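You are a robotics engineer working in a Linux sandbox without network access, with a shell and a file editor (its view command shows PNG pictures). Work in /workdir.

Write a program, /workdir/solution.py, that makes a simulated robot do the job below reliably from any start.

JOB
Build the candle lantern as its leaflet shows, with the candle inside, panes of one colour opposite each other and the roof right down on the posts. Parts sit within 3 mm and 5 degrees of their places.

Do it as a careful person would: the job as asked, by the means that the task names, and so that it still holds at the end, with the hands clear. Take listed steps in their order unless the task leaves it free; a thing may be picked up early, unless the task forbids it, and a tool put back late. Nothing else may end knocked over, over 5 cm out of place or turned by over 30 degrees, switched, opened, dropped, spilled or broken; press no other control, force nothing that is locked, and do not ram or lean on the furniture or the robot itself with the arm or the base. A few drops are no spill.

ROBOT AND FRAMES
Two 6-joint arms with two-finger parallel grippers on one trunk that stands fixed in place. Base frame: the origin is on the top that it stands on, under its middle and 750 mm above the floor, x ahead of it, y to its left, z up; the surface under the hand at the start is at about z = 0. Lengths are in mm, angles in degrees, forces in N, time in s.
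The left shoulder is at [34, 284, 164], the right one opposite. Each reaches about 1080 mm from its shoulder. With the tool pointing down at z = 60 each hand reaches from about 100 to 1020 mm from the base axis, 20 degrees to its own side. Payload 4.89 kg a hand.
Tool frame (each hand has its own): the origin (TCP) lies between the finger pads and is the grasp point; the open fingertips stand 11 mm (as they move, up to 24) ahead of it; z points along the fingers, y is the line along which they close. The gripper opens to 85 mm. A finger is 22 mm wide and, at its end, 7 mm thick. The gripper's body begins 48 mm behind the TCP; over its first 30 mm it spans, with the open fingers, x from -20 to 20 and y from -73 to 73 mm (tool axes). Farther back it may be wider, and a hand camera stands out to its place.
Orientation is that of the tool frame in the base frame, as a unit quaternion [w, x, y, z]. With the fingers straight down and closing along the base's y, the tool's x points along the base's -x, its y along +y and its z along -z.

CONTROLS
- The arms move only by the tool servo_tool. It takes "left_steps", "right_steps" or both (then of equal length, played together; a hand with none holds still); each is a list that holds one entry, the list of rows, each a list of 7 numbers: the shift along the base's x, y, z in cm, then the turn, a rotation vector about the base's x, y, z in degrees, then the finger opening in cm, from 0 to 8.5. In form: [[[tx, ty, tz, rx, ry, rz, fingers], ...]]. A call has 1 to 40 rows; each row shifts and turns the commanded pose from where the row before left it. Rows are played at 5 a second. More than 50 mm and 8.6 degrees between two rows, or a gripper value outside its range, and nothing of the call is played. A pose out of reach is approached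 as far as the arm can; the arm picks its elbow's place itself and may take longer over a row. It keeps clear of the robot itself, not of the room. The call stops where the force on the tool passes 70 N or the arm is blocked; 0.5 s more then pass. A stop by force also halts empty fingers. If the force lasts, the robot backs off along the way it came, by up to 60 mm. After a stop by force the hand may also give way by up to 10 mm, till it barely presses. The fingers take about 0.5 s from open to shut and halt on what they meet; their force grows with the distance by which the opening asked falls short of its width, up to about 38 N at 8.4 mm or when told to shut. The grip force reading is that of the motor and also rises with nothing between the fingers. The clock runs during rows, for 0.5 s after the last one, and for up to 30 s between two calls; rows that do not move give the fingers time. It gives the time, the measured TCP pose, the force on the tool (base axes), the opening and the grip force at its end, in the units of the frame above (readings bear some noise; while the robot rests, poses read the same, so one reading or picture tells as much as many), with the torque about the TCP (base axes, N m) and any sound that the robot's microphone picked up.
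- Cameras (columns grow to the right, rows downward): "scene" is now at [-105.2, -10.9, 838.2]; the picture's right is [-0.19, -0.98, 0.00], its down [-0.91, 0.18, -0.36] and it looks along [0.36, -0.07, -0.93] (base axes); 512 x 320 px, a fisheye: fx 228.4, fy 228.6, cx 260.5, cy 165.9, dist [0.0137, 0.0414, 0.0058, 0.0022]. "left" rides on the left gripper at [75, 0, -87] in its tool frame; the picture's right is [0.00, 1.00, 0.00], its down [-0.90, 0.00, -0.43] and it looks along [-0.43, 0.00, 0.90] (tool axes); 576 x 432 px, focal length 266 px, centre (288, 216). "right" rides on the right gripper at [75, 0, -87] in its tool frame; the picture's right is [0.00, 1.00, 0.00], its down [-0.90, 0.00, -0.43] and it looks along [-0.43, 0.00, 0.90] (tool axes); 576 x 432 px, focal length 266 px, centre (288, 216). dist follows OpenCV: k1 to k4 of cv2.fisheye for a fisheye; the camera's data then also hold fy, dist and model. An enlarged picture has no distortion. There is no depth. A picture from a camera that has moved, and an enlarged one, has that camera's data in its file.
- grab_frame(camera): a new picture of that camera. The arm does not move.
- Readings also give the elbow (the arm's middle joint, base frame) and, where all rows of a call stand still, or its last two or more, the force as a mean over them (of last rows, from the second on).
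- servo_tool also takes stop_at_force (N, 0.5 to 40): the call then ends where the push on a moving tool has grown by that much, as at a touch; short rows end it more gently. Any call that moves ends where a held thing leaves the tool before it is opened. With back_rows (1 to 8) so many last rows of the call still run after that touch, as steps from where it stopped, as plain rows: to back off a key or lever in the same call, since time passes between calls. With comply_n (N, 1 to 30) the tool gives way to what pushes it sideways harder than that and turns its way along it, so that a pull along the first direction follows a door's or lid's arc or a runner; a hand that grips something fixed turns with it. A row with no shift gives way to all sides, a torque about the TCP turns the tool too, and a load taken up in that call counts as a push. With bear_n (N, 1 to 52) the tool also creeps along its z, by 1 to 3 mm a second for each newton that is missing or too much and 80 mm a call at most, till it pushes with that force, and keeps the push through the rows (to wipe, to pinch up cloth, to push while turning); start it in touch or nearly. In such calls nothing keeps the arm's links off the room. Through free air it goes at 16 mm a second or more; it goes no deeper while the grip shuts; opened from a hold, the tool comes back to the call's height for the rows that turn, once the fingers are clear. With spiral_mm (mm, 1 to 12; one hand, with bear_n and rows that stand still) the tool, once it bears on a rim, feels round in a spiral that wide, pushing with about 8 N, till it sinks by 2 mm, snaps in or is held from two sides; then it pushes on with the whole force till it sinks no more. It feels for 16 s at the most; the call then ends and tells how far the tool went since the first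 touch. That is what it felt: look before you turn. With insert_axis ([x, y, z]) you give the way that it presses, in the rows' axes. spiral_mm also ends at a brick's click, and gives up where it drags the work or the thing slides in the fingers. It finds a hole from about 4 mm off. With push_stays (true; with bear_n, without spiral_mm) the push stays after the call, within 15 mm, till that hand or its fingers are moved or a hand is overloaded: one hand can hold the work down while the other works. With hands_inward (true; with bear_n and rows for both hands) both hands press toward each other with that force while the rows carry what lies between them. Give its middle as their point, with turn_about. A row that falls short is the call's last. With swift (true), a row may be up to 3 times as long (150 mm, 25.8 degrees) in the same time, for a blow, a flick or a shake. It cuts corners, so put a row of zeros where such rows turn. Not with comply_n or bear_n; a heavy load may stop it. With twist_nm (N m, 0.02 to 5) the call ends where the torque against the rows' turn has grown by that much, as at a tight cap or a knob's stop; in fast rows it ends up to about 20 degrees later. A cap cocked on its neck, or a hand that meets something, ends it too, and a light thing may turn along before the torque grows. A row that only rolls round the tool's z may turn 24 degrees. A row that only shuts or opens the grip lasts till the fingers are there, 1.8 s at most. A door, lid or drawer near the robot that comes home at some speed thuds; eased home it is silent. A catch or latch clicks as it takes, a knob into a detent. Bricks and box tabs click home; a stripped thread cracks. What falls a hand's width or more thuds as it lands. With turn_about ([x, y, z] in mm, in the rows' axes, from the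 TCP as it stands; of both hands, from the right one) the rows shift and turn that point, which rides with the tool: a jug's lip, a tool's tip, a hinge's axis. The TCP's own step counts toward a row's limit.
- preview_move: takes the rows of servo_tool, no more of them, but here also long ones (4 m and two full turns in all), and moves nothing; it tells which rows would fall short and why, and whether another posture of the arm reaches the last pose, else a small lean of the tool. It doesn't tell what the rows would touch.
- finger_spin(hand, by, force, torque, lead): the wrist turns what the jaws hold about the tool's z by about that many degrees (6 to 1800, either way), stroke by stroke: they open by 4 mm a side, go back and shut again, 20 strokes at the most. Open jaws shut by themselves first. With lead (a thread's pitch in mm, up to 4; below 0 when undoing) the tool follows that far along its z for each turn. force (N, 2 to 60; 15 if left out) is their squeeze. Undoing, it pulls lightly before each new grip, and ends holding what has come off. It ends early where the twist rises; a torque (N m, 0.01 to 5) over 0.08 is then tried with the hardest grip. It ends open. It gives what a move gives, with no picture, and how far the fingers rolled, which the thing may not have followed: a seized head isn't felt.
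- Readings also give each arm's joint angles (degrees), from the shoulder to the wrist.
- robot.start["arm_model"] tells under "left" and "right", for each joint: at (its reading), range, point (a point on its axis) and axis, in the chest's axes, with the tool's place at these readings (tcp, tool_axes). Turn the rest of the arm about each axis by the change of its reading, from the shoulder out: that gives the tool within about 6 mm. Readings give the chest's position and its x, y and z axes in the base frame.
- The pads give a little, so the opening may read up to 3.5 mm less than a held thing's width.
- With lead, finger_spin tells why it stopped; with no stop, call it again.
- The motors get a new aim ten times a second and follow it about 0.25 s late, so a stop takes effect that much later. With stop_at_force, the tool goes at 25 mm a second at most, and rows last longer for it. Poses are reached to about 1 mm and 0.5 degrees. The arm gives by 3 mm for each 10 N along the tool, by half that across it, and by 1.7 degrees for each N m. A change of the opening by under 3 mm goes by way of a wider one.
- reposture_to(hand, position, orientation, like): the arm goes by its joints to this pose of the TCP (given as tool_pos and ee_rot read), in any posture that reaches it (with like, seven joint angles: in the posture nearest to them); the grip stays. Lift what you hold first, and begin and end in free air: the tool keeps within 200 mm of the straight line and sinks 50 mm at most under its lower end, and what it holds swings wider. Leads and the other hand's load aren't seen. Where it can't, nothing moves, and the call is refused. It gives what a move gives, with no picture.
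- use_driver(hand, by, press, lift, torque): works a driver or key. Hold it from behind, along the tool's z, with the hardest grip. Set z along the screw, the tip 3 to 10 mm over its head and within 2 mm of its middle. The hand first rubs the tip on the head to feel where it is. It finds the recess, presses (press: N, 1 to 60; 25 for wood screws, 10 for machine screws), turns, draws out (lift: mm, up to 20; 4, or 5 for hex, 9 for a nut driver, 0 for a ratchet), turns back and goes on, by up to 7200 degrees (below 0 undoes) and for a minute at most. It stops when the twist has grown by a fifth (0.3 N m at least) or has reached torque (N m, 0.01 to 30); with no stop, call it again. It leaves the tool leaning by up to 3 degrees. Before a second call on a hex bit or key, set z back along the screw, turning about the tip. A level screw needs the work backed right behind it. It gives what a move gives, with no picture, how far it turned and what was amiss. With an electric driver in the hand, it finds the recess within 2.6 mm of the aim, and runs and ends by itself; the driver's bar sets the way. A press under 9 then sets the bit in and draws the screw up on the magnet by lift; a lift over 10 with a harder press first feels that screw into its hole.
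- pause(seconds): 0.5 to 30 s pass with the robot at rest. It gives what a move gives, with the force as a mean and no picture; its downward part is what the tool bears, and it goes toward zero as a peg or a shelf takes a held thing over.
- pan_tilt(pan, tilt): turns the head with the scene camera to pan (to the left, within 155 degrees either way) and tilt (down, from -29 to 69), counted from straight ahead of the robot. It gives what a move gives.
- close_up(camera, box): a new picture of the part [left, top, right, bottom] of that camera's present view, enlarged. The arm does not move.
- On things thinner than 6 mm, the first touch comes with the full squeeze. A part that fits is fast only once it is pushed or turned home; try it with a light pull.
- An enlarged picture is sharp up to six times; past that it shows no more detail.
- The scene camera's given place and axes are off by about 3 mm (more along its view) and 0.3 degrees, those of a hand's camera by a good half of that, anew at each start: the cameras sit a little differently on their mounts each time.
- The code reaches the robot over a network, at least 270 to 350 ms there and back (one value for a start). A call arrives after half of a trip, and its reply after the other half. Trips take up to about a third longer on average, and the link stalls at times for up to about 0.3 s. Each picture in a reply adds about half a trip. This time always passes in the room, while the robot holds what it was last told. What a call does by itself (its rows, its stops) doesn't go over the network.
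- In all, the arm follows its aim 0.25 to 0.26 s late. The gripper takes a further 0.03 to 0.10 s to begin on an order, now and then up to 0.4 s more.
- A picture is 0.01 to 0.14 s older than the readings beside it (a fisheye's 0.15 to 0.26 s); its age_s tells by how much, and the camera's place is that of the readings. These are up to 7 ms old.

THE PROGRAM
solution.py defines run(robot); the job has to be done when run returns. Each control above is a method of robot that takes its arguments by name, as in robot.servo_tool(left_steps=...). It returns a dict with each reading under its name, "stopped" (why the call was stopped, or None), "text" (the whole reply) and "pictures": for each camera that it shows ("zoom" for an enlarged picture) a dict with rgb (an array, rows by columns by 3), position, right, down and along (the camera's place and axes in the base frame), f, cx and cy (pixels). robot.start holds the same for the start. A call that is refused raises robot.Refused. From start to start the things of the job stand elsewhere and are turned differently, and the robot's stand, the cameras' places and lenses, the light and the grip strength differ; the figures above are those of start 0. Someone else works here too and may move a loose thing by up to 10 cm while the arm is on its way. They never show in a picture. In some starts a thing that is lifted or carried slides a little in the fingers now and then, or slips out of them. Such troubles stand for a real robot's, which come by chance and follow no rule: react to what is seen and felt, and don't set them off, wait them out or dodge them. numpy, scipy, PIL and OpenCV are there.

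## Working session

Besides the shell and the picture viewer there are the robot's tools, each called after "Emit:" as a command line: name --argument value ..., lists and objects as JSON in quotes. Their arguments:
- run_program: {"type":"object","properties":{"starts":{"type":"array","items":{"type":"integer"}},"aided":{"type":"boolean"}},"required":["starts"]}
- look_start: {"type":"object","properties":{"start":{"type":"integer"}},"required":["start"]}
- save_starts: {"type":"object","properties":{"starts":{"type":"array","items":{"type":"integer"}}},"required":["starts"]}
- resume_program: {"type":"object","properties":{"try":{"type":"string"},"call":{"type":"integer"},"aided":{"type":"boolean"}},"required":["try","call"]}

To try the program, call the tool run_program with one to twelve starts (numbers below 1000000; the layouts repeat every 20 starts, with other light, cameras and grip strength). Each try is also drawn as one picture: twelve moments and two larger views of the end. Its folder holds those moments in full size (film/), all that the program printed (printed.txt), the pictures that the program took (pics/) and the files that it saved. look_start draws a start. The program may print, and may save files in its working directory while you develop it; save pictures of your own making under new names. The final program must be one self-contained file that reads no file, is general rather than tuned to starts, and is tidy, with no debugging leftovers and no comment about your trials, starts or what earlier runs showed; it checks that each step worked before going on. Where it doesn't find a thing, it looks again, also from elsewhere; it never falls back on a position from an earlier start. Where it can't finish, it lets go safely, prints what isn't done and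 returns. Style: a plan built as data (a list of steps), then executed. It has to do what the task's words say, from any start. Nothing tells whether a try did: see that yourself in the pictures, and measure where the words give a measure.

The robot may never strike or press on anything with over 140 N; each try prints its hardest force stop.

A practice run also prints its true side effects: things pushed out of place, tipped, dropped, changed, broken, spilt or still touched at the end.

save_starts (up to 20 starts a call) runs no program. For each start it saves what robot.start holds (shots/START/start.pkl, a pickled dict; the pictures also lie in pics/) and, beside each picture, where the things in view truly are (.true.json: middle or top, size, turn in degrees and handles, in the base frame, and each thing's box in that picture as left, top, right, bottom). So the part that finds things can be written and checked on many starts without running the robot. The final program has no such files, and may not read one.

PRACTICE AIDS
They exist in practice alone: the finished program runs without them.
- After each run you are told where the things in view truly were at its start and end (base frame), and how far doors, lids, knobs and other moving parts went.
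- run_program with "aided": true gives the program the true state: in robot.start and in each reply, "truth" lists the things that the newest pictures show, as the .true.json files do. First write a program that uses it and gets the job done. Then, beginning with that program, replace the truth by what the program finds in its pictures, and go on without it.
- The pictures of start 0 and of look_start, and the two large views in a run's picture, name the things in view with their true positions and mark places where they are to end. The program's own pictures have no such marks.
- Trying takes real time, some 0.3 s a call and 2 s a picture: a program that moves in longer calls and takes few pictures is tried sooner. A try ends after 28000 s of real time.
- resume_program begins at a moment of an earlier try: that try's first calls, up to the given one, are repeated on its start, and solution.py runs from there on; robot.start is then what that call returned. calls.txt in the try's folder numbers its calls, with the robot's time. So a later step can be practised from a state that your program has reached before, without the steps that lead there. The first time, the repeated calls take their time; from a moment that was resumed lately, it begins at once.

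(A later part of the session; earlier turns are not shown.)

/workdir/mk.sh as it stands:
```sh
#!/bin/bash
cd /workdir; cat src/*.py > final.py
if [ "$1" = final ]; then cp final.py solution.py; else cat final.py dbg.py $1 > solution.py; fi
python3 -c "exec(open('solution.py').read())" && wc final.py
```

```bash
cd /workdir && ls && ./mk.sh && wc -l solution.py && ls runs | tail -5
```

```text
aided.py
aided2.py
an.py
dbg.py
dev.py
ed.py
exp1.py
exp2.py
exp3.py
explore_lib.py
final.py
layouts.txt
lm.py
logs.py
mk.sh
mont.py
mounts.pkl
pics
runs
shots
solution.py
src
start0
survey_dev.py
t1.py
t10.py
t11.py
t12.py
t13.py
t14.py
t15.py
t16.py
t17.py
t18.py
t19.py
t2.py
t20.py
t21.py
t22.py
t23.py
t24.py
t25.py
t26.py
t27.py
t28.py
t29.py
t3.py
t30.py
t31.py
t32.py
t33.py
t34.py
t35.py
t36.py
t37.py
t4.py
t5.py
t6.py
t7.py
t8.py
t9.py
transfer_dev.py
 1347  8273 67820 final.py
1438 solution.py
025_start156
025_start157
025_start161
025_start163
025_start176
```

```bash
cd /workdir && cat src/h_work.py src/i_plan.py
```

```text
# ---------------------------------------------------------------- taking and placing

LOOK_HEIGHT = 185           # of the tool, to look at a part before going down to it
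CLEAR_HEIGHT = 360          # of the tool, to be above all that stands on the table
FIRST_LIFT = 25             # after which a part is looked at in the fingers
# Where a part does not go into its seat it is tried so far aside: along and across the fingers' pads.
PROBES = [(0, 0), (1.5, 0), (-1.5, 0), (0, 1.5), (0, -1.5), (3, 0), (-3, 0)]
LONG_SLIDE = 10             # a part that has slid so far in the fingers is taken anew
DRAW = 38                   # by so much a holder may be drawn away from an arm's foot
ATTEMPTS = 6


class Jam(Trouble):
    """A part does not go into its seat."""


def carry_height(hold):
    """Of the tool, so that the part's foot is clear of the posts and of all else on the table."""
    return CLUTTER_HEIGHT + 16 + hold.p[2]


def holds_on(kind):
    """Poses of the tool on a part of this kind, each with its cost."""
    return [(hand_pose(Z * (kind.grip_height + rise + abs(lean) * (0.2 if kind is ROOF else 0)), 0, lean),
             abs(lean) * (1 if lean > 0 else 1.5) + rise)
            for lean, rise in itertools.product(range(-32, kind.most_lean + 1, 8), kind.rises)]


def legs_to(arm, part, holder, seats, hold, cost=0):
    """Legs down to the part in each of these seats, from each side; their notes are seat and hold."""
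    legs, height = [], carry_height(hold)
    hand, loaded = hand_balls(part.kind.opening), Room.hand_with(part.kind, hold.inverse())
    for seat, yaw in itertools.product(seats, range(0, 360, part.kind.symmetry)):
        place = seat * upright(0, 0, 0, yaw)
        pose = Thing(part.kind, place, holder).pose * hold
        _, reach, _, twist, _, _ = arm.stance(pose)
        if abs(hand_angles(pose)[0]) < 125:
            poses = [pose.at_height(height), pose.at_height(LOOK_HEIGHT), pose.shifted(40 * Z), pose.shifted(-2 * Z)]
            strain = 0.05 * abs(hand_angles(pose)[0]) + 0.03 * abs(twist) + 0.05 * abs(reach - 420)
            legs.append(Leg(arm, poses, hand, cost + strain, 2, part, (place, hold),
                            (pose.shifted(FIRST_LIFT * Z), height, loaded)))
    return legs


def gripped(arm, kind):
    return max(kind.width - 3.5, 1.2) < arm.width < kind.width + 2.5


class Builder:
    """Carries out the steps of the plan."""

    def __init__(self, robot):
        self.robot, self.room = robot, Room(robot)
        self.eyes, self.base = Eyes(self.room), self.room.base
        self.built = []
        self.homes = {}             # where a holder stood before it was drawn out
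        self.origin = None          # holder and seat that the part in hand came from

    @contextmanager
    def reported(self, what):
        """Trouble ends the block and is printed."""
        try:
            yield
        except (Trouble, self.robot.Refused) as trouble:
            print(f"{what}: {trouble}")

    def carry_out(self, step):
        for attempt in range(ATTEMPTS):
            with self.reported(step.text):
                if attempt or not self.built:
                    self.take_stock()
                return self.transfer(step)
        raise Trouble(f"it failed {ATTEMPTS} times")

    def take_stock(self):
        """Takes the hands up and finds where everything is."""
        for arm in self.room.arms:
            self.back_off(arm)
        needed = [part.on or part for part in self.room.kit if part.kind.width and part not in self.built]
        self.eyes.survey(lambda thing: thing is self.base or thing in needed)
        for arm in self.room.arms:
            if not arm.calibrated and not self.room.held(arm):
                self.eyes.calibrate(arm)

    def back_off(self, arm):
        """Takes the hand up, clear of the table's things, and notes if it has lost its part."""
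        part = self.room.held(arm)
        least = carry_height(part.place.inverse()) if part else LOOK_HEIGHT
        arm.move(self.room.above(arm, arm.aim, CLEAR_HEIGHT, least), step=25)
        if part and not gripped(arm, part.kind):
            part.on = part.place = None
        if not self.room.held(arm):
            arm.opening = WIDE_OPEN

    def transfer(self, step):
        """Brings a part into its seat: the one in hand, else the one that is hardest to reach."""
        room = self.room
        seats = [seat for seat in step.seats if all(length(seat.p - part.place.p) > 1 for part in self.built)]
        parts = [part for part in room.kit if (part.kind, part.colour) == (step.kind, step.colour)
                 and part not in self.built]
        part = min(parts, key=lambda one: 0 if one.on in (self.base, *room.arms) else length(room.nearest_foot(one)))
        legs = room.arrange(self.options(part, seats))
        if not legs:
            self.draw_out(part)
            raise Trouble("no arm had room for it")
        arm = legs[0].arm
        if part.on is not arm:
            self.take(arm, part, *legs[0].note)
            self.lift(arm, part)
        try:
            self.put(arm, part, self.base, legs[-1].note[0])
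        except Jam:
            arm.calibrated = False
            self.put(arm, part, *self.origin)
            raise
        self.check(arm, part)
        self.built.append(part)

    def takes(self, part):
        """For each arm and hold, the legs to the part where it stands."""
        for arm, (hold, cost) in itertools.product(self.room.arms, holds_on(part.kind)):
            if arm.calibrated:
                yield arm, hold, legs_to(arm, part, part.on, [part.place], hold, cost)

    def options(self, part, seats):
        """Legs to take the part, unless it is in hand, and to put it into one of the seats."""
        if isinstance(part.on, Arm):
            return [[leg] for leg in legs_to(part.on, part, self.base, seats, part.place.inverse())]
        return [pair for arm, hold, legs in self.takes(part)
                for pair in itertools.product(legs, legs_to(arm, part, self.base, seats, hold))]

    def draw_out(self, part):
        """Slides the part's block or rack a little away from the arm's foot, with another part as a handle."""
        room, holder = self.room, part.on
        if holder in (None, self.base, *room.arms):
            return
        stroke = DRAW - length(holder.place.p - self.homes.setdefault(holder, holder.place.p))
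        outline = holder.pose(border(*holder.kind.size[:2], 10) + rectangle(*holder.kind.size[:2], 10))
        others = [thing for thing in room.things if holder not in (thing, thing.on)]
        shifts = [turn(Z * angle) @ unit(room.nearest_foot(part)) * stroke for angle in (0, 25, -25, 50, -50)]
        shifts = [shift for shift in shifts if all(other.distance(outline + shift).min() > 4 for other in others)]
        if stroke < 6 or not shifts:
            return
        handles = [thing for thing in room.things if thing.on is holder and thing is not part]
        for leg in room.arrange([[leg] for one in handles for *_, legs in self.takes(one) for leg in legs]) or []:
            self.take(leg.arm, leg.part, *leg.note)
            start = leg.arm.pose.p
            try:
                leg.arm.move(leg.arm.aim.shifted(shifts[0]), step=3, touch=12)
            finally:
                holder.place = holder.place.shifted((leg.arm.pose.p - start) * [1, 1, 0])
                self.release(leg.arm, leg.part, *self.origin)

    @staticmethod
    def lower(arm, goal):
        """Goes down through what should be free air, feeling for anything in the way."""
        if not arm.move(goal, step=5, touch=8):
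            raise Trouble(f"the {arm.name} hand met something on its way down")
        arm.settle(goal)

    def take(self, arm, part, place, hold):
        kind, holder = part.kind, part.on or part
        part.place, arm.opening = place, WIDE_OPEN
        self.room.travel(arm, (part.pose * hold).at_height(LOOK_HEIGHT))
        self.eyes.track(self.eyes.look(arm, holder), holder)
        arm.opening = kind.opening
        for rise in (45, 0):
            self.lower(arm, (part.pose * hold).shifted(rise * Z))
            self.eyes.confirm(self.eyes.look(arm, holder), holder)
        arm.set_fingers(0)
        if not gripped(arm, kind):
            arm.set_fingers(kind.opening)
            part.on = part.place = None
            raise Trouble(f"the fingers missed the {kind.name}")
        grip = part.pose.inverse() * arm.pose       # the fingers centre the part and square it up
        self.origin = part.on, part.place
        part.on, part.place = arm, hand_pose(grip.p * [1, 0, 1], 0, hand_angles(grip)[1]).inverse()
        part.taken = part.place.p[2]

    def lift(self, arm, part):
        """Eases the part off its seat and makes sure that it has come along."""
        arm.move(arm.aim.shifted(FIRST_LIFT * Z), step=10, rest=2)
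        self.inspect(arm, part)
        if part.slide > LONG_SLIDE:
            self.set_down(arm, part, *self.origin)
            raise Trouble(f"the {part.kind.name} slid in the fingers")

    def inspect(self, arm, part, *in_sight, sideways=False):
        """Measures where the held part is in the fingers, and where the things in sight are."""
        if not gripped(arm, part.kind):
            raise Trouble(f"the {part.kind.name} has left the fingers")
        view = self.eyes.look(arm, part, *in_sight)
        (self.eyes.follow_shift if sideways else self.eyes.follow_slide)(view, part)
        for thing in in_sight:
            self.eyes.track(view, thing)

    def put(self, arm, part, holder, seat):
        kind = part.kind
        depth = holder and holder.kind.depth or kind.depth
        in_sight = [holder] if holder and kind is not ROOF else []

        def goal():
            return Thing(kind, seat, holder).pose * part.place.inverse()

        height = carry_height(part.place.inverse())
        arm.move(self.room.above(arm, arm.aim, height), step=30)
        self.room.travel(arm, self.room.above(arm, goal().shifted(FIRST_LIFT * Z), height))
        self.inspect(arm, part, *in_sight)
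        for probe in PROBES:
            self.lower(arm, goal().shifted((depth + 15) * Z))
            self.inspect(arm, part, *in_sight, sideways=any(probe))
            short = self.insert(arm, part, goal().shifted(turn(Z * hand_angles(goal())[0]) @ [*probe, 0]), depth)
            if short < min(0.7 * depth, 25):
                return self.release(arm, part, holder, seat)
            if depth + 1 < short < depth + 10:      # it bears on the seat's rim, so it has slid
                part.place = part.place.shifted((short - depth) * Z)
            arm.move(arm.aim.shifted(12 * Z), step=6)
        raise Jam(f"the {kind.name} does not go into its seat")

    @staticmethod
    def insert(arm, part, goal, depth):
        """Lowers the held part until it bears, and tells how far short of the goal that is."""
        if arm.move(goal.shifted((depth + 4) * Z), step=2, touch=6):
            arm.settle(arm.aim)
            stages = [(depth - 7, 1.5, 8 if part.kind is PANE else 14), (5, 5, 12), (-10 - part.slide, 1.5, 10)]
            if all(arm.move(goal.shifted(rise * Z), step=step, touch=force)
                   for rise, step, force in stages if rise < arm.aim.p[2] - goal.p[2]):
                raise Trouble(f"the {part.kind.name} found nothing to bear on")
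        return arm.pose.p[2] - goal.p[2]

    def set_down(self, arm, part, holder=None, seat=None):
        """Lowers the part straight down until it bears, and lets go."""
        arm.move(arm.aim.shifted(-(part.pose.p[2] + 4) * Z), step=2.5, touch=6)
        self.release(arm, part, holder, seat)

    @staticmethod
    def release(arm, part, holder, seat):
        arm.set_fingers(part.kind.opening)
        part.on, part.place = holder, seat
        arm.move(arm.aim.shifted(50 * Z), step=15)
        arm.opening = WIDE_OPEN
        arm.move(arm.aim.at_height(max(LOOK_HEIGHT + 15, arm.aim.p[2] + 25)), rest=3)

    def check(self, arm, part):
        """Looks from above the lantern whether the part sits in its place."""
        self.room.go_if_clear(arm, arm.aim.shifted((self.base.pose.p - part.pose.p) * [1, 1, 0]))
        view = self.eyes.look(arm, self.base)
        if part.kind is not ROOF:
            self.eyes.track(view, self.base)
        found = fit(view, self.room.things, part, [2, 2, 8, 0, 0, 0])
        if found.support < 0.45:
            raise Trouble(f"the {part.kind.name} is not seen in its place")
        if found.pose.p[2] - part.pose.p[2] > max(4, part.kind.depth / 3):
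            raise Trouble(f"the {part.kind.name} is not right down")

    def withdraw(self):
        """Puts back what is still in hand, or else sets it down, and takes the hands clear."""
        def put_back(arm, part):
            self.put(arm, part, *self.origin)

        for arm, way in itertools.product(self.room.arms, (put_back, self.set_down)):
            with self.reported(f"Clearing the {arm.name} hand"):
                self.back_off(arm)
                if self.room.held(arm):
                    way(arm, self.room.held(arm))
        with self.reported("Parking the arms"):
            self.room.spread(*RESTS[0], 0)



# ---------------------------------------------------------------- the plan

@dataclass
class Step:
    text: str
    kind: Kind
    seats: list             # in the base's axes; any free one will do
    colour: str = ""


PLAN = [Step("candle into the round recess", CANDLE, [RECESS]),
        *(Step(f"post {n} into a corner socket", POST, BASE_SOCKETS) for n in (1, 2, 3, 4)),
        *(Step(f"amber pane {n} between the posts", PANE, GROOVES[0::2], "amber") for n in (1, 2)),
        *(Step(f"blue pane {n} between the posts", PANE, GROOVES[1::2], "blue") for n in (1, 2)),
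        Step("roof down on the posts", ROOF, [POST_TOPS])]


def run(robot):
    builder, steps = Builder(robot), list(PLAN)
    try:
        while steps:
            builder.carry_out(steps[0])
            steps.pop(0)
        print("The lantern is built.")
    except Trouble as trouble:
        print(f"Giving up, as {trouble}. Not done: " + "; ".join(step.text for step in steps))
    builder.withdraw()
```

Emit:
run_program --starts '[176,157,136,143,161,196,197,183,181,188,190,191]' --aided true

```text
start 176: the program ran to its end; ended at 684 s after 383 calls; force stops 0; side effects: none; picture: runs/026_start176/film.png
truly, at the start (base frame, mm): lantern base middle [401.0, -282.0, 14.0], turned 144.0 degrees; lantern post middle [451.0, -112.0, 69.0], turned -93.0 degrees; lantern post middle [454.0, -52.0, 69.0], turned -93.0 degrees; lantern post middle [394.0, -49.0, 69.0], turned -93.0 degrees; lantern post middle [391.0, -108.0, 69.0], turned -93.0 degrees; lantern pane middle [269.0, -553.0, 56.0], turned -66.0 degrees; lantern pane middle [313.0, -534.0, 56.0], turned -66.0 degrees; lantern pane middle [401.0, -496.0, 56.0], turned -66.0 degrees; lantern pane middle [357.0, -515.0, 56.0], turned -66.0 degrees; lantern candle middle [222.0, -273.0, 28.0], turned 58.0 degrees; lantern roof middle [93.0, -236.0, 32.0], turned 100.0 degrees; wick rod middle [419.0, 116.0, 71.0], turned 90.0 degrees; wick rod middle [363.0, 118.0, 71.0], turned 90.0 degrees; post block middle [423.0, -80.0, 14.0], turned -93.0 degrees; wick rod middle [417.0, 172.0, 71.0], turned 90.0 degrees; wick rod middle [361.0, 172.0, 71.0], turned 90.0 degrees
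truly, at the end (base frame, mm): lantern base middle [401.0, -282.0, 14.0], turned 144.0 degrees; lantern post middle [392.0, -227.0, 69.0], turned -127.0 degrees; lantern post middle [345.0, -292.0, 69.0], turned -126.0 degrees; lantern post middle [410.0, -338.0, 69.0], turned -126.0 degrees; lantern pane middle [369.0, -259.0, 76.0], turned 55.0 degrees; lantern roof middle [401.0, -282.0, 152.0], turned -36.0 degrees; wick rod middle [417.0, 172.0, 71.0], turned 90.0 degrees; wick rod middle [361.0, 172.0, 71.0], turned 90.0 degrees; wick rod middle [419.0, 116.0, 71.0], turned 90.0 degrees; wick rod middle [363.0, 118.0, 71.0], turned 90.0 degrees; lantern leaflet middle [619.0, -227.0, 133.0], turned -88.0 degrees; taper rack leaflet middle [639.0, 370.0, 133.0], turned -90.0 degrees; rack base middle [390.0, 370.0, 59.0], turned -90.0 degrees; rod block middle [390.0, 145.0, 20.0], turned -90.0 degrees; post block middle [423.0, -80.0, 14.0], turned -93.0 degrees; pouring trough middle [270.0, 370.0, 10.0], turned -90.0 degrees
The lantern is built.

start 157: the program ran to its end; ended at 709 s after 394 calls; force stops 0; side effects: none; picture: runs/026_start157/film.png
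truly, at the start (base frame, mm): lantern base middle [426.0, -249.0, 14.0], turned -86.0 degrees; lantern post middle [444.0, -57.0, 69.0], turned -69.0 degrees; lantern post middle [423.0, -1.0, 69.0], turned -69.0 degrees; lantern post middle [366.0, -22.0, 69.0], turned -69.0 degrees; lantern post middle [387.0, -78.0, 69.0], turned -69.0 degrees; lantern pane middle [283.0, -437.0, 56.0], turned -108.0 degrees; lantern pane middle [374.0, -466.0, 56.0], turned -108.0 degrees; lantern pane middle [329.0, -452.0, 56.0], turned -108.0 degrees; lantern candle middle [264.0, -285.0, 28.0], turned -141.0 degrees; lantern roof middle [109.0, -153.0, 32.0], turned -57.0 degrees; pane block middle [306.0, -444.0, 13.0], turned -108.0 degrees; post block middle [405.0, -39.0, 14.0], turned -69.0 degrees; wick rod middle [419.0, 216.0, 71.0], turned 90.0 degrees; wick rod middle [363.0, 218.0, 71.0], turned 90.0 degrees; lantern leaflet middle [631.0, -220.0, 133.0], turned -92.0 degrees; wick rod middle [417.0, 272.0, 71.0], turned 90.0 degrees
truly, at the end (base frame, mm): lantern base middle [426.0, -249.0, 14.0], turned -86.0 degrees; lantern post middle [383.0, -212.0, 69.0], turned -86.0 degrees; lantern post middle [389.0, -292.0, 69.0], turned -86.0 degrees; lantern post middle [463.0, -206.0, 69.0], turned -86.0 degrees; lantern post middle [469.0, -286.0, 69.0], turned -86.0 degrees; lantern pane middle [386.0, -252.0, 76.0], turned 94.0 degrees; lantern candle middle [427.0, -249.0, 51.0], turned -131.0 degrees; lantern roof middle [427.0, -249.0, 152.0], turned -86.0 degrees; wick rod middle [417.0, 272.0, 71.0], turned 90.0 degrees; wick rod middle [419.0, 216.0, 71.0], turned 90.0 degrees; wick rod middle [361.0, 272.0, 71.0], turned 90.0 degrees; wick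 rod middle [363.0, 218.0, 71.0], turned 90.0 degrees; lantern leaflet middle [631.0, -220.0, 133.0], turned -92.0 degrees; rod block middle [390.0, 245.0, 20.0], turned -90.0 degrees; taper rack leaflet middle [639.0, 470.0, 133.0], turned -90.0 degrees; rack base middle [390.0, 470.0, 59.0], turned -90.0 degrees
The lantern is built.

start 136: the program ran to its end; ended at 717 s after 390 calls; force stops 0; side effects: none; picture: runs/026_start136/film.png
truly, at the start (base frame, mm): lantern base middle [401.0, -282.0, 14.0], turned 144.0 degrees; lantern post middle [451.0, -111.0, 69.0], turned -93.0 degrees; lantern post middle [454.0, -51.0, 69.0], turned -93.0 degrees; lantern post middle [394.0, -48.0, 69.0], turned -93.0 degrees; lantern post middle [391.0, -108.0, 69.0], turned -93.0 degrees; lantern pane middle [269.0, -553.0, 56.0], turned -66.0 degrees; lantern pane middle [313.0, -534.0, 56.0], turned -66.0 degrees; lantern pane middle [401.0, -495.0, 56.0], turned -66.0 degrees; lantern pane middle [357.0, -515.0, 56.0], turned -66.0 degrees; lantern candle middle [223.0, -273.0, 28.0], turned 58.0 degrees; lantern roof middle [93.0, -236.0, 32.0], turned 100.0 degrees; pane block middle [335.0, -524.0, 13.0], turned -66.0 degrees; wick rod middle [419.0, 116.0, 71.0], turned 90.0 degrees; wick rod middle [417.0, 172.0, 71.0], turned 90.0 degrees; wick rod middle [363.0, 118.0, 71.0], turned 90.0 degrees; lantern leaflet middle [619.0, -227.0, 133.0], turned -88.0 degrees
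truly, at the end (base frame, mm): lantern base middle [401.0, -282.0, 14.0], turned 144.0 degrees; lantern post middle [392.0, -226.0, 69.0], turned -126.0 degrees; lantern post middle [345.0, -291.0, 69.0], turned -125.0 degrees; lantern post middle [410.0, -338.0, 69.0], turned -127.0 degrees; lantern pane middle [368.0, -259.0, 76.0], turned 55.0 degrees; lantern roof middle [401.0, -282.0, 152.0], turned -35.0 degrees; wick rod middle [417.0, 172.0, 71.0], turned 90.0 degrees; wick rod middle [361.0, 172.0, 71.0], turned 90.0 degrees; wick rod middle [419.0, 116.0, 71.0], turned 90.0 degrees; wick rod middle [363.0, 118.0, 71.0], turned 90.0 degrees; lantern leaflet middle [619.0, -227.0, 133.0], turned -88.0 degrees; taper rack leaflet middle [639.0, 370.0, 133.0], turned -90.0 degrees; rack base middle [390.0, 370.0, 59.0], turned -90.0 degrees; rod block middle [390.0, 145.0, 20.0], turned -90.0 degrees; post block middle [422.0, -80.0, 14.0], turned -93.0 degrees; pouring trough middle [270.0, 370.0, 10.0], turned -90.0 degrees
The lantern is built.

start 143: the program ran to its end; ended at 414 s after 237 calls; force stops 0; side effects: none; picture: runs/026_start143/film.png
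truly, at the start (base frame, mm): lantern base middle [170.0, 19.0, 14.0], turned 77.0 degrees; lantern post middle [348.0, 179.0, 69.0], turned -85.0 degrees; lantern post middle [343.0, 239.0, 69.0], turned -85.0 degrees; lantern post middle [283.0, 234.0, 69.0], turned -85.0 degrees; lantern post middle [288.0, 174.0, 69.0], turned -85.0 degrees; lantern pane middle [171.0, -254.0, 56.0], turned -69.0 degrees; lantern pane middle [216.0, -236.0, 56.0], turned -69.0 degrees; lantern pane middle [305.0, -202.0, 56.0], turned -69.0 degrees; lantern pane middle [261.0, -219.0, 56.0], turned -69.0 degrees; lantern candle middle [51.0, -165.0, 28.0], turned 172.0 degrees; lantern roof middle [174.0, 211.0, 32.0], turned 80.0 degrees; lantern leaflet middle [463.0, -86.0, 133.0], turned -91.0 degrees; post block middle [315.0, 206.0, 14.0], turned -85.0 degrees; pane block middle [238.0, -228.0, 13.0], turned -69.0 degrees; taper rack leaflet middle [489.0, 670.0, 133.0], turned -90.0 degrees; rod block middle [240.0, 445.0, 20.0], turned -90.0 degrees
truly, at the end (base frame, mm): lantern base middle [170.0, 19.0, 14.0], turned 77.0 degrees; lantern post middle [140.0, 67.0, 69.0], turned -103.0 degrees; lantern post middle [218.0, 49.0, 69.0], turned -103.0 degrees; lantern post middle [121.0, -10.0, 69.0], turned -103.0 degrees; lantern post middle [199.0, -29.0, 69.0], turned -103.0 degrees; lantern pane middle [171.0, -254.0, 56.0], turned -69.0 degrees; lantern pane middle [216.0, -236.0, 56.0], turned -69.0 degrees; lantern pane middle [305.0, -202.0, 56.0], turned -69.0 degrees; lantern pane middle [261.0, -219.0, 56.0], turned -69.0 degrees; lantern candle middle [169.0, 19.0, 51.0], turned -137.0 degrees; lantern roof middle [174.0, 211.0, 32.0], turned 80.0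 degrees; pane block middle [238.0, -228.0, 13.0], turned -69.0 degrees; lantern leaflet middle [463.0, -86.0, 133.0], turned -91.0 degrees
amber pane 1 between the posts: the pane slid in the fingers
amber pane 1 between the posts: the left arm stopped short: out of reach
amber pane 1 between the posts: the left arm stopped short: out of reach
amber pane 1 between the posts: the left arm stopped short: out of reach
amber pane 1 between the posts: the left arm stopped short: out of reach
amber pane 1 between the posts: the left arm stopped short: out of reach
Giving up, as it failed 6 times. Not done: amber pane 1 between the posts; amber pane 2 between the posts; blue pane 1 between the posts; blue pane 2 between the posts; roof down on the posts
Clearing the left hand: the left arm stopped short: out of reach
Clearing the left hand: the left arm stopped short: out of reach

start 161: the program ran to its end; ended at 920 s after 590 calls; force stops 0; side effects: none; picture: runs/026_start161/film.png
truly, at the start (base frame, mm): lantern base middle [224.0, -156.0, 14.0], turned 69.0 degrees; lantern post middle [409.0, 89.0, 69.0], turned -99.0 degrees; lantern post middle [418.0, 148.0, 69.0], turned -99.0 degrees; lantern post middle [359.0, 157.0, 69.0], turned -99.0 degrees; lantern post middle [349.0, 98.0, 69.0], turned -99.0 degrees; lantern pane middle [236.0, -364.0, 56.0], turned -67.0 degrees; lantern pane middle [325.0, -327.0, 56.0], turned -67.0 degrees; lantern pane middle [280.0, -345.0, 56.0], turned -67.0 degrees; lantern candle middle [22.0, -205.0, 28.0], turned -174.0 degrees; lantern roof middle [244.0, 40.0, 32.0], turned -174.0 degrees; lantern leaflet middle [509.0, -206.0, 133.0], turned -81.0 degrees; post block middle [384.0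, 123.0, 14.0], turned -99.0 degrees; pane block middle [258.0, -354.0, 13.0], turned -67.0 degrees; wick rod middle [263.0, 318.0, 71.0], turned 90.0 degrees; wick rod middle [317.0, 372.0, 71.0], turned 90.0 degrees
truly, at the end (base frame, mm): lantern base middle [224.0, -156.0, 14.0], turned 69.0 degrees; lantern post middle [172.0, -179.0, 69.0], turned 159.0 degrees; lantern post middle [247.0, -208.0, 69.0], turned -111.0 degrees; lantern post middle [201.0, -104.0, 69.0], turned -111.0 degrees; lantern post middle [276.0, -133.0, 69.0], turned -111.0 degrees; lantern pane middle [187.0, -142.0, 76.0], turned -111.0 degrees; lantern candle middle [223.0, -156.0, 51.0], turned 160.0 degrees; lantern roof middle [224.0, -156.0, 152.0], turned 159.0 degrees; wick rod middle [319.0, 316.0, 71.0], turned 90.0 degrees; lantern leaflet middle [509.0, -206.0, 133.0], turned -81.0 degrees; wick rod middle [317.0, 372.0, 71.0], turned 90.0 degrees; wick rod middle [263.0, 318.0, 71.0], turned 90.0 degrees; wick rod middle [261.0, 372.0, 71.0], turned 90.0 degrees; rod block middle [290.0, 345.0, 20.0], turned -90.0 degrees; post block middle [383.0, 123.0, 14.0], turned -99.0 degrees; pane block middle [280.0, -349.0, 13.0], turned -67.0 degrees
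amber pane 1 between the posts: no arm had room for it
amber pane 1 between the posts: no arm had room for it
amber pane 1 between the posts: the left arm stopped short: out of reach
The lantern is built.

start 196: the program ran to its end; ended at 726 s after 397 calls; force stops 0; side effects: none; picture: runs/026_start196/film.png
truly, at the start (base frame, mm): lantern base middle [401.0, -282.0, 14.0], turned 144.0 degrees; lantern post middle [451.0, -111.0, 69.0], turned -93.0 degrees; lantern post middle [454.0, -51.0, 69.0], turned -93.0 degrees; lantern post middle [394.0, -48.0, 69.0], turned -93.0 degrees; lantern post middle [391.0, -108.0, 69.0], turned -93.0 degrees; lantern pane middle [269.0, -553.0, 56.0], turned -66.0 degrees; lantern pane middle [313.0, -534.0, 56.0], turned -66.0 degrees; lantern pane middle [401.0, -495.0, 56.0], turned -66.0 degrees; lantern pane middle [357.0, -515.0, 56.0], turned -66.0 degrees; lantern candle middle [223.0, -273.0, 28.0], turned 58.0 degrees; lantern roof middle [93.0, -236.0, 32.0], turned 100.0 degrees; wick rod middle [419.0, 116.0, 71.0], turned 90.0 degrees; wick rod middle [363.0, 118.0, 71.0], turned 90.0 degrees; post block middle [423.0, -80.0, 14.0], turned -93.0 degrees; wick rod middle [361.0, 172.0, 71.0], turned 90.0 degrees; wick rod middle [417.0, 172.0, 71.0], turned 90.0 degrees
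truly, at the end (base frame, mm): lantern base middle [401.0, -282.0, 14.0], turned 144.0 degrees; lantern post middle [392.0, -227.0, 69.0], turned -126.0 degrees; lantern post middle [345.0, -291.0, 69.0], turned -126.0 degrees; lantern post middle [411.0, -338.0, 69.0], turned -126.0 degrees; lantern pane middle [368.0, -259.0, 76.0], turned 55.0 degrees; lantern roof middle [401.0, -282.0, 152.0], turned -36.0 degrees; wick rod middle [417.0, 172.0, 71.0], turned 90.0 degrees; wick rod middle [361.0, 172.0, 71.0], turned 90.0 degrees; wick rod middle [419.0, 116.0, 71.0], turned 90.0 degrees; wick rod middle [363.0, 118.0, 71.0], turned 90.0 degrees; lantern leaflet middle [619.0, -227.0, 133.0], turned -88.0 degrees; taper rack leaflet middle [639.0, 370.0, 133.0], turned -90.0 degrees; rack base middle [390.0, 370.0, 59.0], turned -90.0 degrees; rod block middle [390.0, 145.0, 20.0], turned -90.0 degrees; post block middle [423.0, -80.0, 14.0], turned -93.0 degrees; pouring trough middle [270.0, 370.0, 10.0], turned -90.0 degrees
The lantern is built.

start 197: the program ran to its end; ended at 686 s after 386 calls; force stops 0; side effects: none; picture: runs/026_start197/film.png
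truly, at the start (base frame, mm): lantern base middle [426.0, -249.0, 14.0], turned -86.0 degrees; lantern post middle [444.0, -57.0, 69.0], turned -69.0 degrees; lantern post middle [423.0, -1.0, 69.0], turned -69.0 degrees; lantern post middle [366.0, -22.0, 69.0], turned -69.0 degrees; lantern post middle [387.0, -78.0, 69.0], turned -69.0 degrees; lantern pane middle [237.0, -422.0, 56.0], turned -108.0 degrees; lantern pane middle [283.0, -437.0, 56.0], turned -108.0 degrees; lantern pane middle [374.0, -466.0, 56.0], turned -108.0 degrees; lantern pane middle [329.0, -452.0, 56.0], turned -108.0 degrees; lantern candle middle [264.0, -285.0, 28.0], turned -141.0 degrees; lantern roof middle [109.0, -153.0, 32.0], turned -57.0 degrees; post block middle [405.0, -39.0, 14.0], turned -69.0 degrees; pane block middle [306.0, -444.0, 13.0], turned -108.0 degrees; lantern leaflet middle [631.0, -220.0, 133.0], turned -92.0 degrees; wick rod middle [419.0, 216.0, 71.0], turned 90.0 degrees; wick rod middle [363.0, 218.0, 71.0], turned 90.0 degrees
truly, at the end (base frame, mm): lantern base middle [426.0, -249.0, 14.0], turned -86.0 degrees; lantern post middle [384.0, -212.0, 69.0], turned -86.0 degrees; lantern post middle [390.0, -292.0, 69.0], turned -86.0 degrees; lantern post middle [464.0, -206.0, 69.0], turned -86.0 degrees; lantern pane middle [387.0, -251.0, 76.0], turned 94.0 degrees; lantern roof middle [427.0, -248.0, 152.0], turned -86.0 degrees; wick rod middle [417.0, 272.0, 71.0], turned 90.0 degrees; wick rod middle [419.0, 216.0, 71.0], turned 90.0 degrees; wick rod middle [361.0, 272.0, 71.0], turned 90.0 degrees; wick rod middle [363.0, 218.0, 71.0], turned 90.0 degrees; lantern leaflet middle [631.0, -220.0, 133.0], turned -92.0 degrees; rod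 block middle [390.0, 245.0, 20.0], turned -90.0 degrees; taper rack leaflet middle [639.0, 470.0, 133.0], turned -90.0 degrees; rack base middle [390.0, 470.0, 59.0], turned -90.0 degrees; thumb nut middle [270.0, 270.0, 8.0], turned 90.0 degrees; pane block middle [306.0, -444.0, 13.0], turned -108.0 degrees
The lantern is built.

start 183: the program ran to its end; ended at 732 s after 404 calls; force stops 0; side effects: none; picture: runs/026_start183/film.png
truly, at the start (base frame, mm): lantern base middle [170.0, 19.0, 14.0], turned 77.0 degrees; lantern post middle [348.0, 179.0, 69.0], turned -85.0 degrees; lantern post middle [343.0, 239.0, 69.0], turned -85.0 degrees; lantern post middle [283.0, 234.0, 69.0], turned -85.0 degrees; lantern post middle [288.0, 174.0, 69.0], turned -85.0 degrees; lantern pane middle [171.0, -254.0, 56.0], turned -69.0 degrees; lantern pane middle [216.0, -236.0, 56.0], turned -69.0 degrees; lantern pane middle [305.0, -202.0, 56.0], turned -69.0 degrees; lantern pane middle [261.0, -219.0, 56.0], turned -69.0 degrees; lantern candle middle [51.0, -165.0, 28.0], turned 172.0 degrees; lantern roof middle [174.0, 211.0, 32.0], turned 80.0 degrees; lantern leaflet middle [463.0, -86.0, 133.0], turned -91.0 degrees; wick rod middle [269.0, 416.0, 71.0], turned 90.0 degrees; post block middle [315.0, 206.0, 14.0], turned -85.0 degrees; pane block middle [238.0, -228.0, 13.0], turned -69.0 degrees; wick rod middle [267.0, 472.0, 71.0], turned 90.0 degrees
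truly, at the end (base frame, mm): lantern base middle [170.0, 19.0, 14.0], turned 77.0 degrees; lantern post middle [140.0, 67.0, 69.0], turned -104.0 degrees; lantern post middle [218.0, 49.0, 69.0], turned -103.0 degrees; lantern post middle [121.0, -10.0, 69.0], turned -103.0 degrees; lantern post middle [199.0, -29.0, 69.0], turned -103.0 degrees; lantern pane middle [208.0, 10.0, 76.0], turned -103.0 degrees; lantern pane middle [161.0, -20.0, 76.0], turned -14.0 degrees; lantern pane middle [130.0, 28.0, 76.0], turned 77.0 degrees; lantern pane middle [178.0, 58.0, 76.0], turned -14.0 degrees; lantern candle middle [170.0, 19.0, 51.0], turned -118.0 degrees; lantern roof middle [169.0, 19.0, 152.0], turned -13.0 degrees; wick rod middle [269.0, 416.0, 71.0], turned 90.0 degrees; lantern leaflet middle [463.0, -86.0, 133.0], turned -91.0 degrees; wick rod middle [267.0, 472.0, 71.0], turned 90.0 degrees; wick rod middle [213.0, 418.0, 71.0], turned 90.0 degrees; post block middle [316.0, 207.0, 14.0], turned -84.0 degrees
The lantern is built.

start 181: the program ran to its end; ended at 798 s after 488 calls; force stops 0; side effects: none; picture: runs/026_start181/film.png
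truly, at the start (base frame, mm): lantern base middle [224.0, -156.0, 14.0], turned 69.0 degrees; lantern post middle [409.0, 88.0, 69.0], turned -99.0 degrees; lantern post middle [418.0, 148.0, 69.0], turned -99.0 degrees; lantern post middle [359.0, 157.0, 69.0], turned -99.0 degrees; lantern post middle [349.0, 98.0, 69.0], turned -99.0 degrees; lantern pane middle [236.0, -364.0, 56.0], turned -67.0 degrees; lantern pane middle [325.0, -327.0, 56.0], turned -67.0 degrees; lantern pane middle [280.0, -345.0, 56.0], turned -67.0 degrees; lantern candle middle [22.0, -205.0, 28.0], turned -174.0 degrees; lantern roof middle [244.0, 40.0, 32.0], turned -174.0 degrees; lantern leaflet middle [509.0, -206.0, 133.0], turned -81.0 degrees; pane block middle [258.0, -355.0, 13.0], turned -67.0 degrees; post block middle [384.0, 123.0, 14.0], turned -99.0 degrees
truly, at the end (base frame, mm): lantern base middle [224.0, -156.0, 14.0], turned 69.0 degrees; lantern post middle [247.0, -208.0, 69.0], turned -111.0 degrees; lantern post middle [172.0, -179.0, 69.0], turned -112.0 degrees; lantern post middle [201.0, -105.0, 69.0], turned -111.0 degrees; lantern post middle [276.0, -133.0, 69.0], turned -110.0 degrees; lantern pane middle [187.0, -142.0, 76.0], turned -111.0 degrees; lantern candle middle [223.0, -155.0, 51.0], turned -99.0 degrees; lantern roof middle [224.0, -155.0, 152.0], turned 159.0 degrees; wick rod middle [319.0, 316.0, 71.0], turned 90.0 degrees; lantern leaflet middle [509.0, -206.0, 133.0], turned -81.0 degrees; wick rod middle [317.0, 372.0, 71.0], turned 90.0 degrees; wick rod middle [263.0, 318.0, 71.0], turned 90.0 degrees; wick rod middle [261.0, 372.0, 71.0], turned 90.0 degrees; rod block middle [290.0, 345.0, 20.0], turned -90.0 degrees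; pane block middle [292.0, -343.0, 13.0], turned -67.0 degrees; post block middle [384.0, 123.0, 14.0], turned -99.0 degrees
amber pane 1 between the posts: no arm had room for it
The lantern is built.

start 188: the program ran to its end; ended at 668 s after 380 calls; force stops 0; side effects: none; picture: runs/026_start188/film.png
truly, at the start (base frame, mm): lantern base middle [289.0, -70.0, 14.0], turned 4.0 degrees; lantern post middle [415.0, 142.0, 69.0], turned -97.0 degrees; lantern post middle [422.0, 201.0, 69.0], turned -97.0 degrees; lantern post middle [363.0, 208.0, 69.0], turned -97.0 degrees; lantern post middle [356.0, 149.0, 69.0], turned -97.0 degrees; lantern pane middle [243.0, -309.0, 56.0], turned -63.0 degrees; lantern pane middle [329.0, -265.0, 56.0], turned -63.0 degrees; lantern pane middle [286.0, -287.0, 56.0], turned -63.0 degrees; lantern candle middle [143.0, -149.0, 28.0], turned 76.0 degrees; lantern roof middle [182.0, 98.0, 32.0], turned -7.0 degrees; lantern leaflet middle [542.0, -173.0, 133.0], turned -76.0 degrees; post block middle [389.0, 175.0, 14.0], turned -97.0 degrees
truly, at the end (base frame, mm): lantern base middle [289.0, -70.0, 14.0], turned 4.0 degrees; lantern post middle [332.0, -107.0, 69.0], turned -86.0 degrees; lantern post middle [252.0, -113.0, 69.0], turned -86.0 degrees; lantern post middle [246.0, -33.0, 69.0], turned -85.0 degrees; lantern post middle [326.0, -27.0, 69.0], turned -86.0 degrees; lantern pane middle [291.0, -110.0, 76.0], turned 4.0 degrees; lantern pane middle [249.0, -74.0, 76.0], turned 94.0 degrees; lantern candle middle [289.0, -70.0, 51.0], turned 174.0 degrees; lantern roof middle [289.0, -70.0, 152.0], turned 5.0 degrees; wick rod middle [369.0, 366.0, 71.0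], turned 90.0 degrees; wick rod middle [367.0, 422.0, 71.0], turned 90.0 degrees; wick rod middle [313.0, 368.0, 71.0], turned 90.0 degrees; lantern leaflet middle [542.0, -173.0, 133.0], turned -76.0 degrees; wick rod middle [311.0, 422.0, 71.0], turned 90.0 degrees; post block middle [389.0, 174.0, 14.0], turned -96.0 degrees; rod block middle [340.0, 395.0, 20.0], turned -90.0 degrees
The lantern is built.

start 190: the program ran to its end; ended at 698 s after 375 calls; force stops 0; side effects: none; picture: runs/026_start190/film.png
truly, at the start (base frame, mm): lantern base middle [264.0, -40.0, 14.0], turned -60.0 degrees; lantern post middle [286.0, 106.0, 69.0], turned -88.0 degrees; lantern post middle [283.0, 166.0, 69.0], turned -88.0 degrees; lantern post middle [223.0, 164.0, 69.0], turned -88.0 degrees; lantern post middle [226.0, 104.0, 69.0], turned -88.0 degrees; lantern pane middle [173.0, -242.0, 56.0], turned -97.0 degrees; lantern pane middle [221.0, -248.0, 56.0], turned -97.0 degrees; lantern pane middle [316.0, -259.0, 56.0], turned -97.0 degrees; lantern pane middle [269.0, -253.0, 56.0], turned -97.0 degrees; lantern candle middle [80.0, -68.0, 28.0], turned 102.0 degrees; lantern roof middle [55.0, 129.0, 32.0], turned 166.0 degrees; lantern leaflet middle [473.0, -30.0, 133.0], turned -93.0 degrees; post block middle [255.0, 135.0, 14.0], turned -88.0 degrees; pane block middle [245.0, -250.0, 13.0], turned -97.0 degrees; wick rod middle [267.0, 472.0, 71.0], turned 90.0 degrees; rod block middle [240.0, 445.0, 20.0], turned -90.0 degrees
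truly, at the end (base frame, mm): lantern base middle [264.0, -40.0, 14.0], turned -60.0 degrees; lantern post middle [249.0, -95.0, 69.0], turned -149.0 degrees; lantern post middle [209.0, -25.0, 69.0], turned -150.0 degrees; lantern post middle [278.0, 15.0, 69.0], turned -150.0 degrees; lantern post middle [319.0, -54.0, 69.0], turned -58.0 degrees; lantern pane middle [244.0, -6.0, 76.0], turned 30.0 degrees; lantern pane middle [298.0, -19.0, 76.0], turned 120.0 degrees; lantern pane middle [285.0, -75.0, 76.0], turned -150.0 degrees; lantern pane middle [229.0, -59.0, 76.0], turned -60.0 degrees; lantern candle middle [264.0, -40.0, 51.0], turned 138.0 degrees; lantern roof middle [264.0, -39.0, 152.0], turned 120.0 degrees; wick rod middle [269.0, 416.0, 71.0], turned 90.0 degrees; wick rod middle [267.0, 472.0, 71.0], turned 90.0 degrees; wick rod middle [213.0, 418.0, 71.0], turned 90.0 degrees; lantern leaflet middle [473.0, -30.0, 133.0], turned -93.0 degrees; wick rod middle [211.0, 472.0, 71.0], turned 90.0 degrees
The lantern is built.

start 191: the program ran to its end; ended at 671 s after 370 calls; force stops 0; side effects: none; picture: runs/026_start191/film.png
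truly, at the start (base frame, mm): lantern base middle [219.0, -89.0, 14.0], turned -140.0 degrees; lantern post middle [355.0, 76.0, 69.0], turned -93.0 degrees; lantern post middle [358.0, 136.0, 69.0], turned -93.0 degrees; lantern post middle [299.0, 140.0, 69.0], turned -93.0 degrees; lantern post middle [295.0, 80.0, 69.0], turned -93.0 degrees; lantern pane middle [226.0, -261.0, 56.0], turned -89.0 degrees; lantern pane middle [274.0, -260.0, 56.0], turned -89.0 degrees; lantern pane middle [370.0, -258.0, 56.0], turned -89.0 degrees; lantern pane middle [322.0, -259.0, 56.0], turned -89.0 degrees; lantern candle middle [118.0, -227.0, 28.0], turned -38.0 degrees; lantern roof middle [170.0, 167.0, 32.0], turned -106.0 degrees; lantern leaflet middle [516.0, -86.0, 133.0], turned -88.0 degrees; pane block middle [298.0, -260.0, 13.0], turned -89.0 degrees; post block middle [327.0, 108.0, 14.0], turned -93.0 degrees; wick rod middle [319.0, 366.0, 71.0], turned 90.0 degrees; wick rod middle [263.0, 368.0, 71.0], turned 90.0 degrees
truly, at the end (base frame, mm): lantern base middle [219.0, -89.0, 14.0], turned -140.0 degrees; lantern post middle [213.0, -146.0, 69.0], turned -140.0 degrees; lantern post middle [162.0, -84.0, 69.0], turned -140.0 degrees; lantern post middle [224.0, -33.0, 69.0], turned -140.0 degrees; lantern post middle [275.0, -95.0, 69.0], turned -140.0 degrees; lantern pane middle [193.0, -59.0, 76.0], turned 40.0 degrees; lantern pane middle [249.0, -64.0, 76.0], turned 130.0 degrees; lantern pane middle [244.0, -120.0, 76.0], turned -140.0 degrees; lantern candle middle [219.0, -90.0, 51.0], turned 32.0 degrees; lantern roof middle [219.0, -89.0, 152.0], turned -141.0 degrees; wick rod middle [319.0, 366.0, 71.0], turned 90.0 degrees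; wick rod middle [317.0, 422.0, 71.0], turned 90.0 degrees; wick rod middle [263.0, 368.0, 71.0], turned 90.0 degrees; lantern leaflet middle [516.0, -86.0, 133.0], turned -88.0 degrees; wick rod middle [261.0, 422.0, 71.0], turned 90.0 degrees; pane block middle [298.0, -260.0, 13.0], turned -89.0 degrees
The lantern is built.
```

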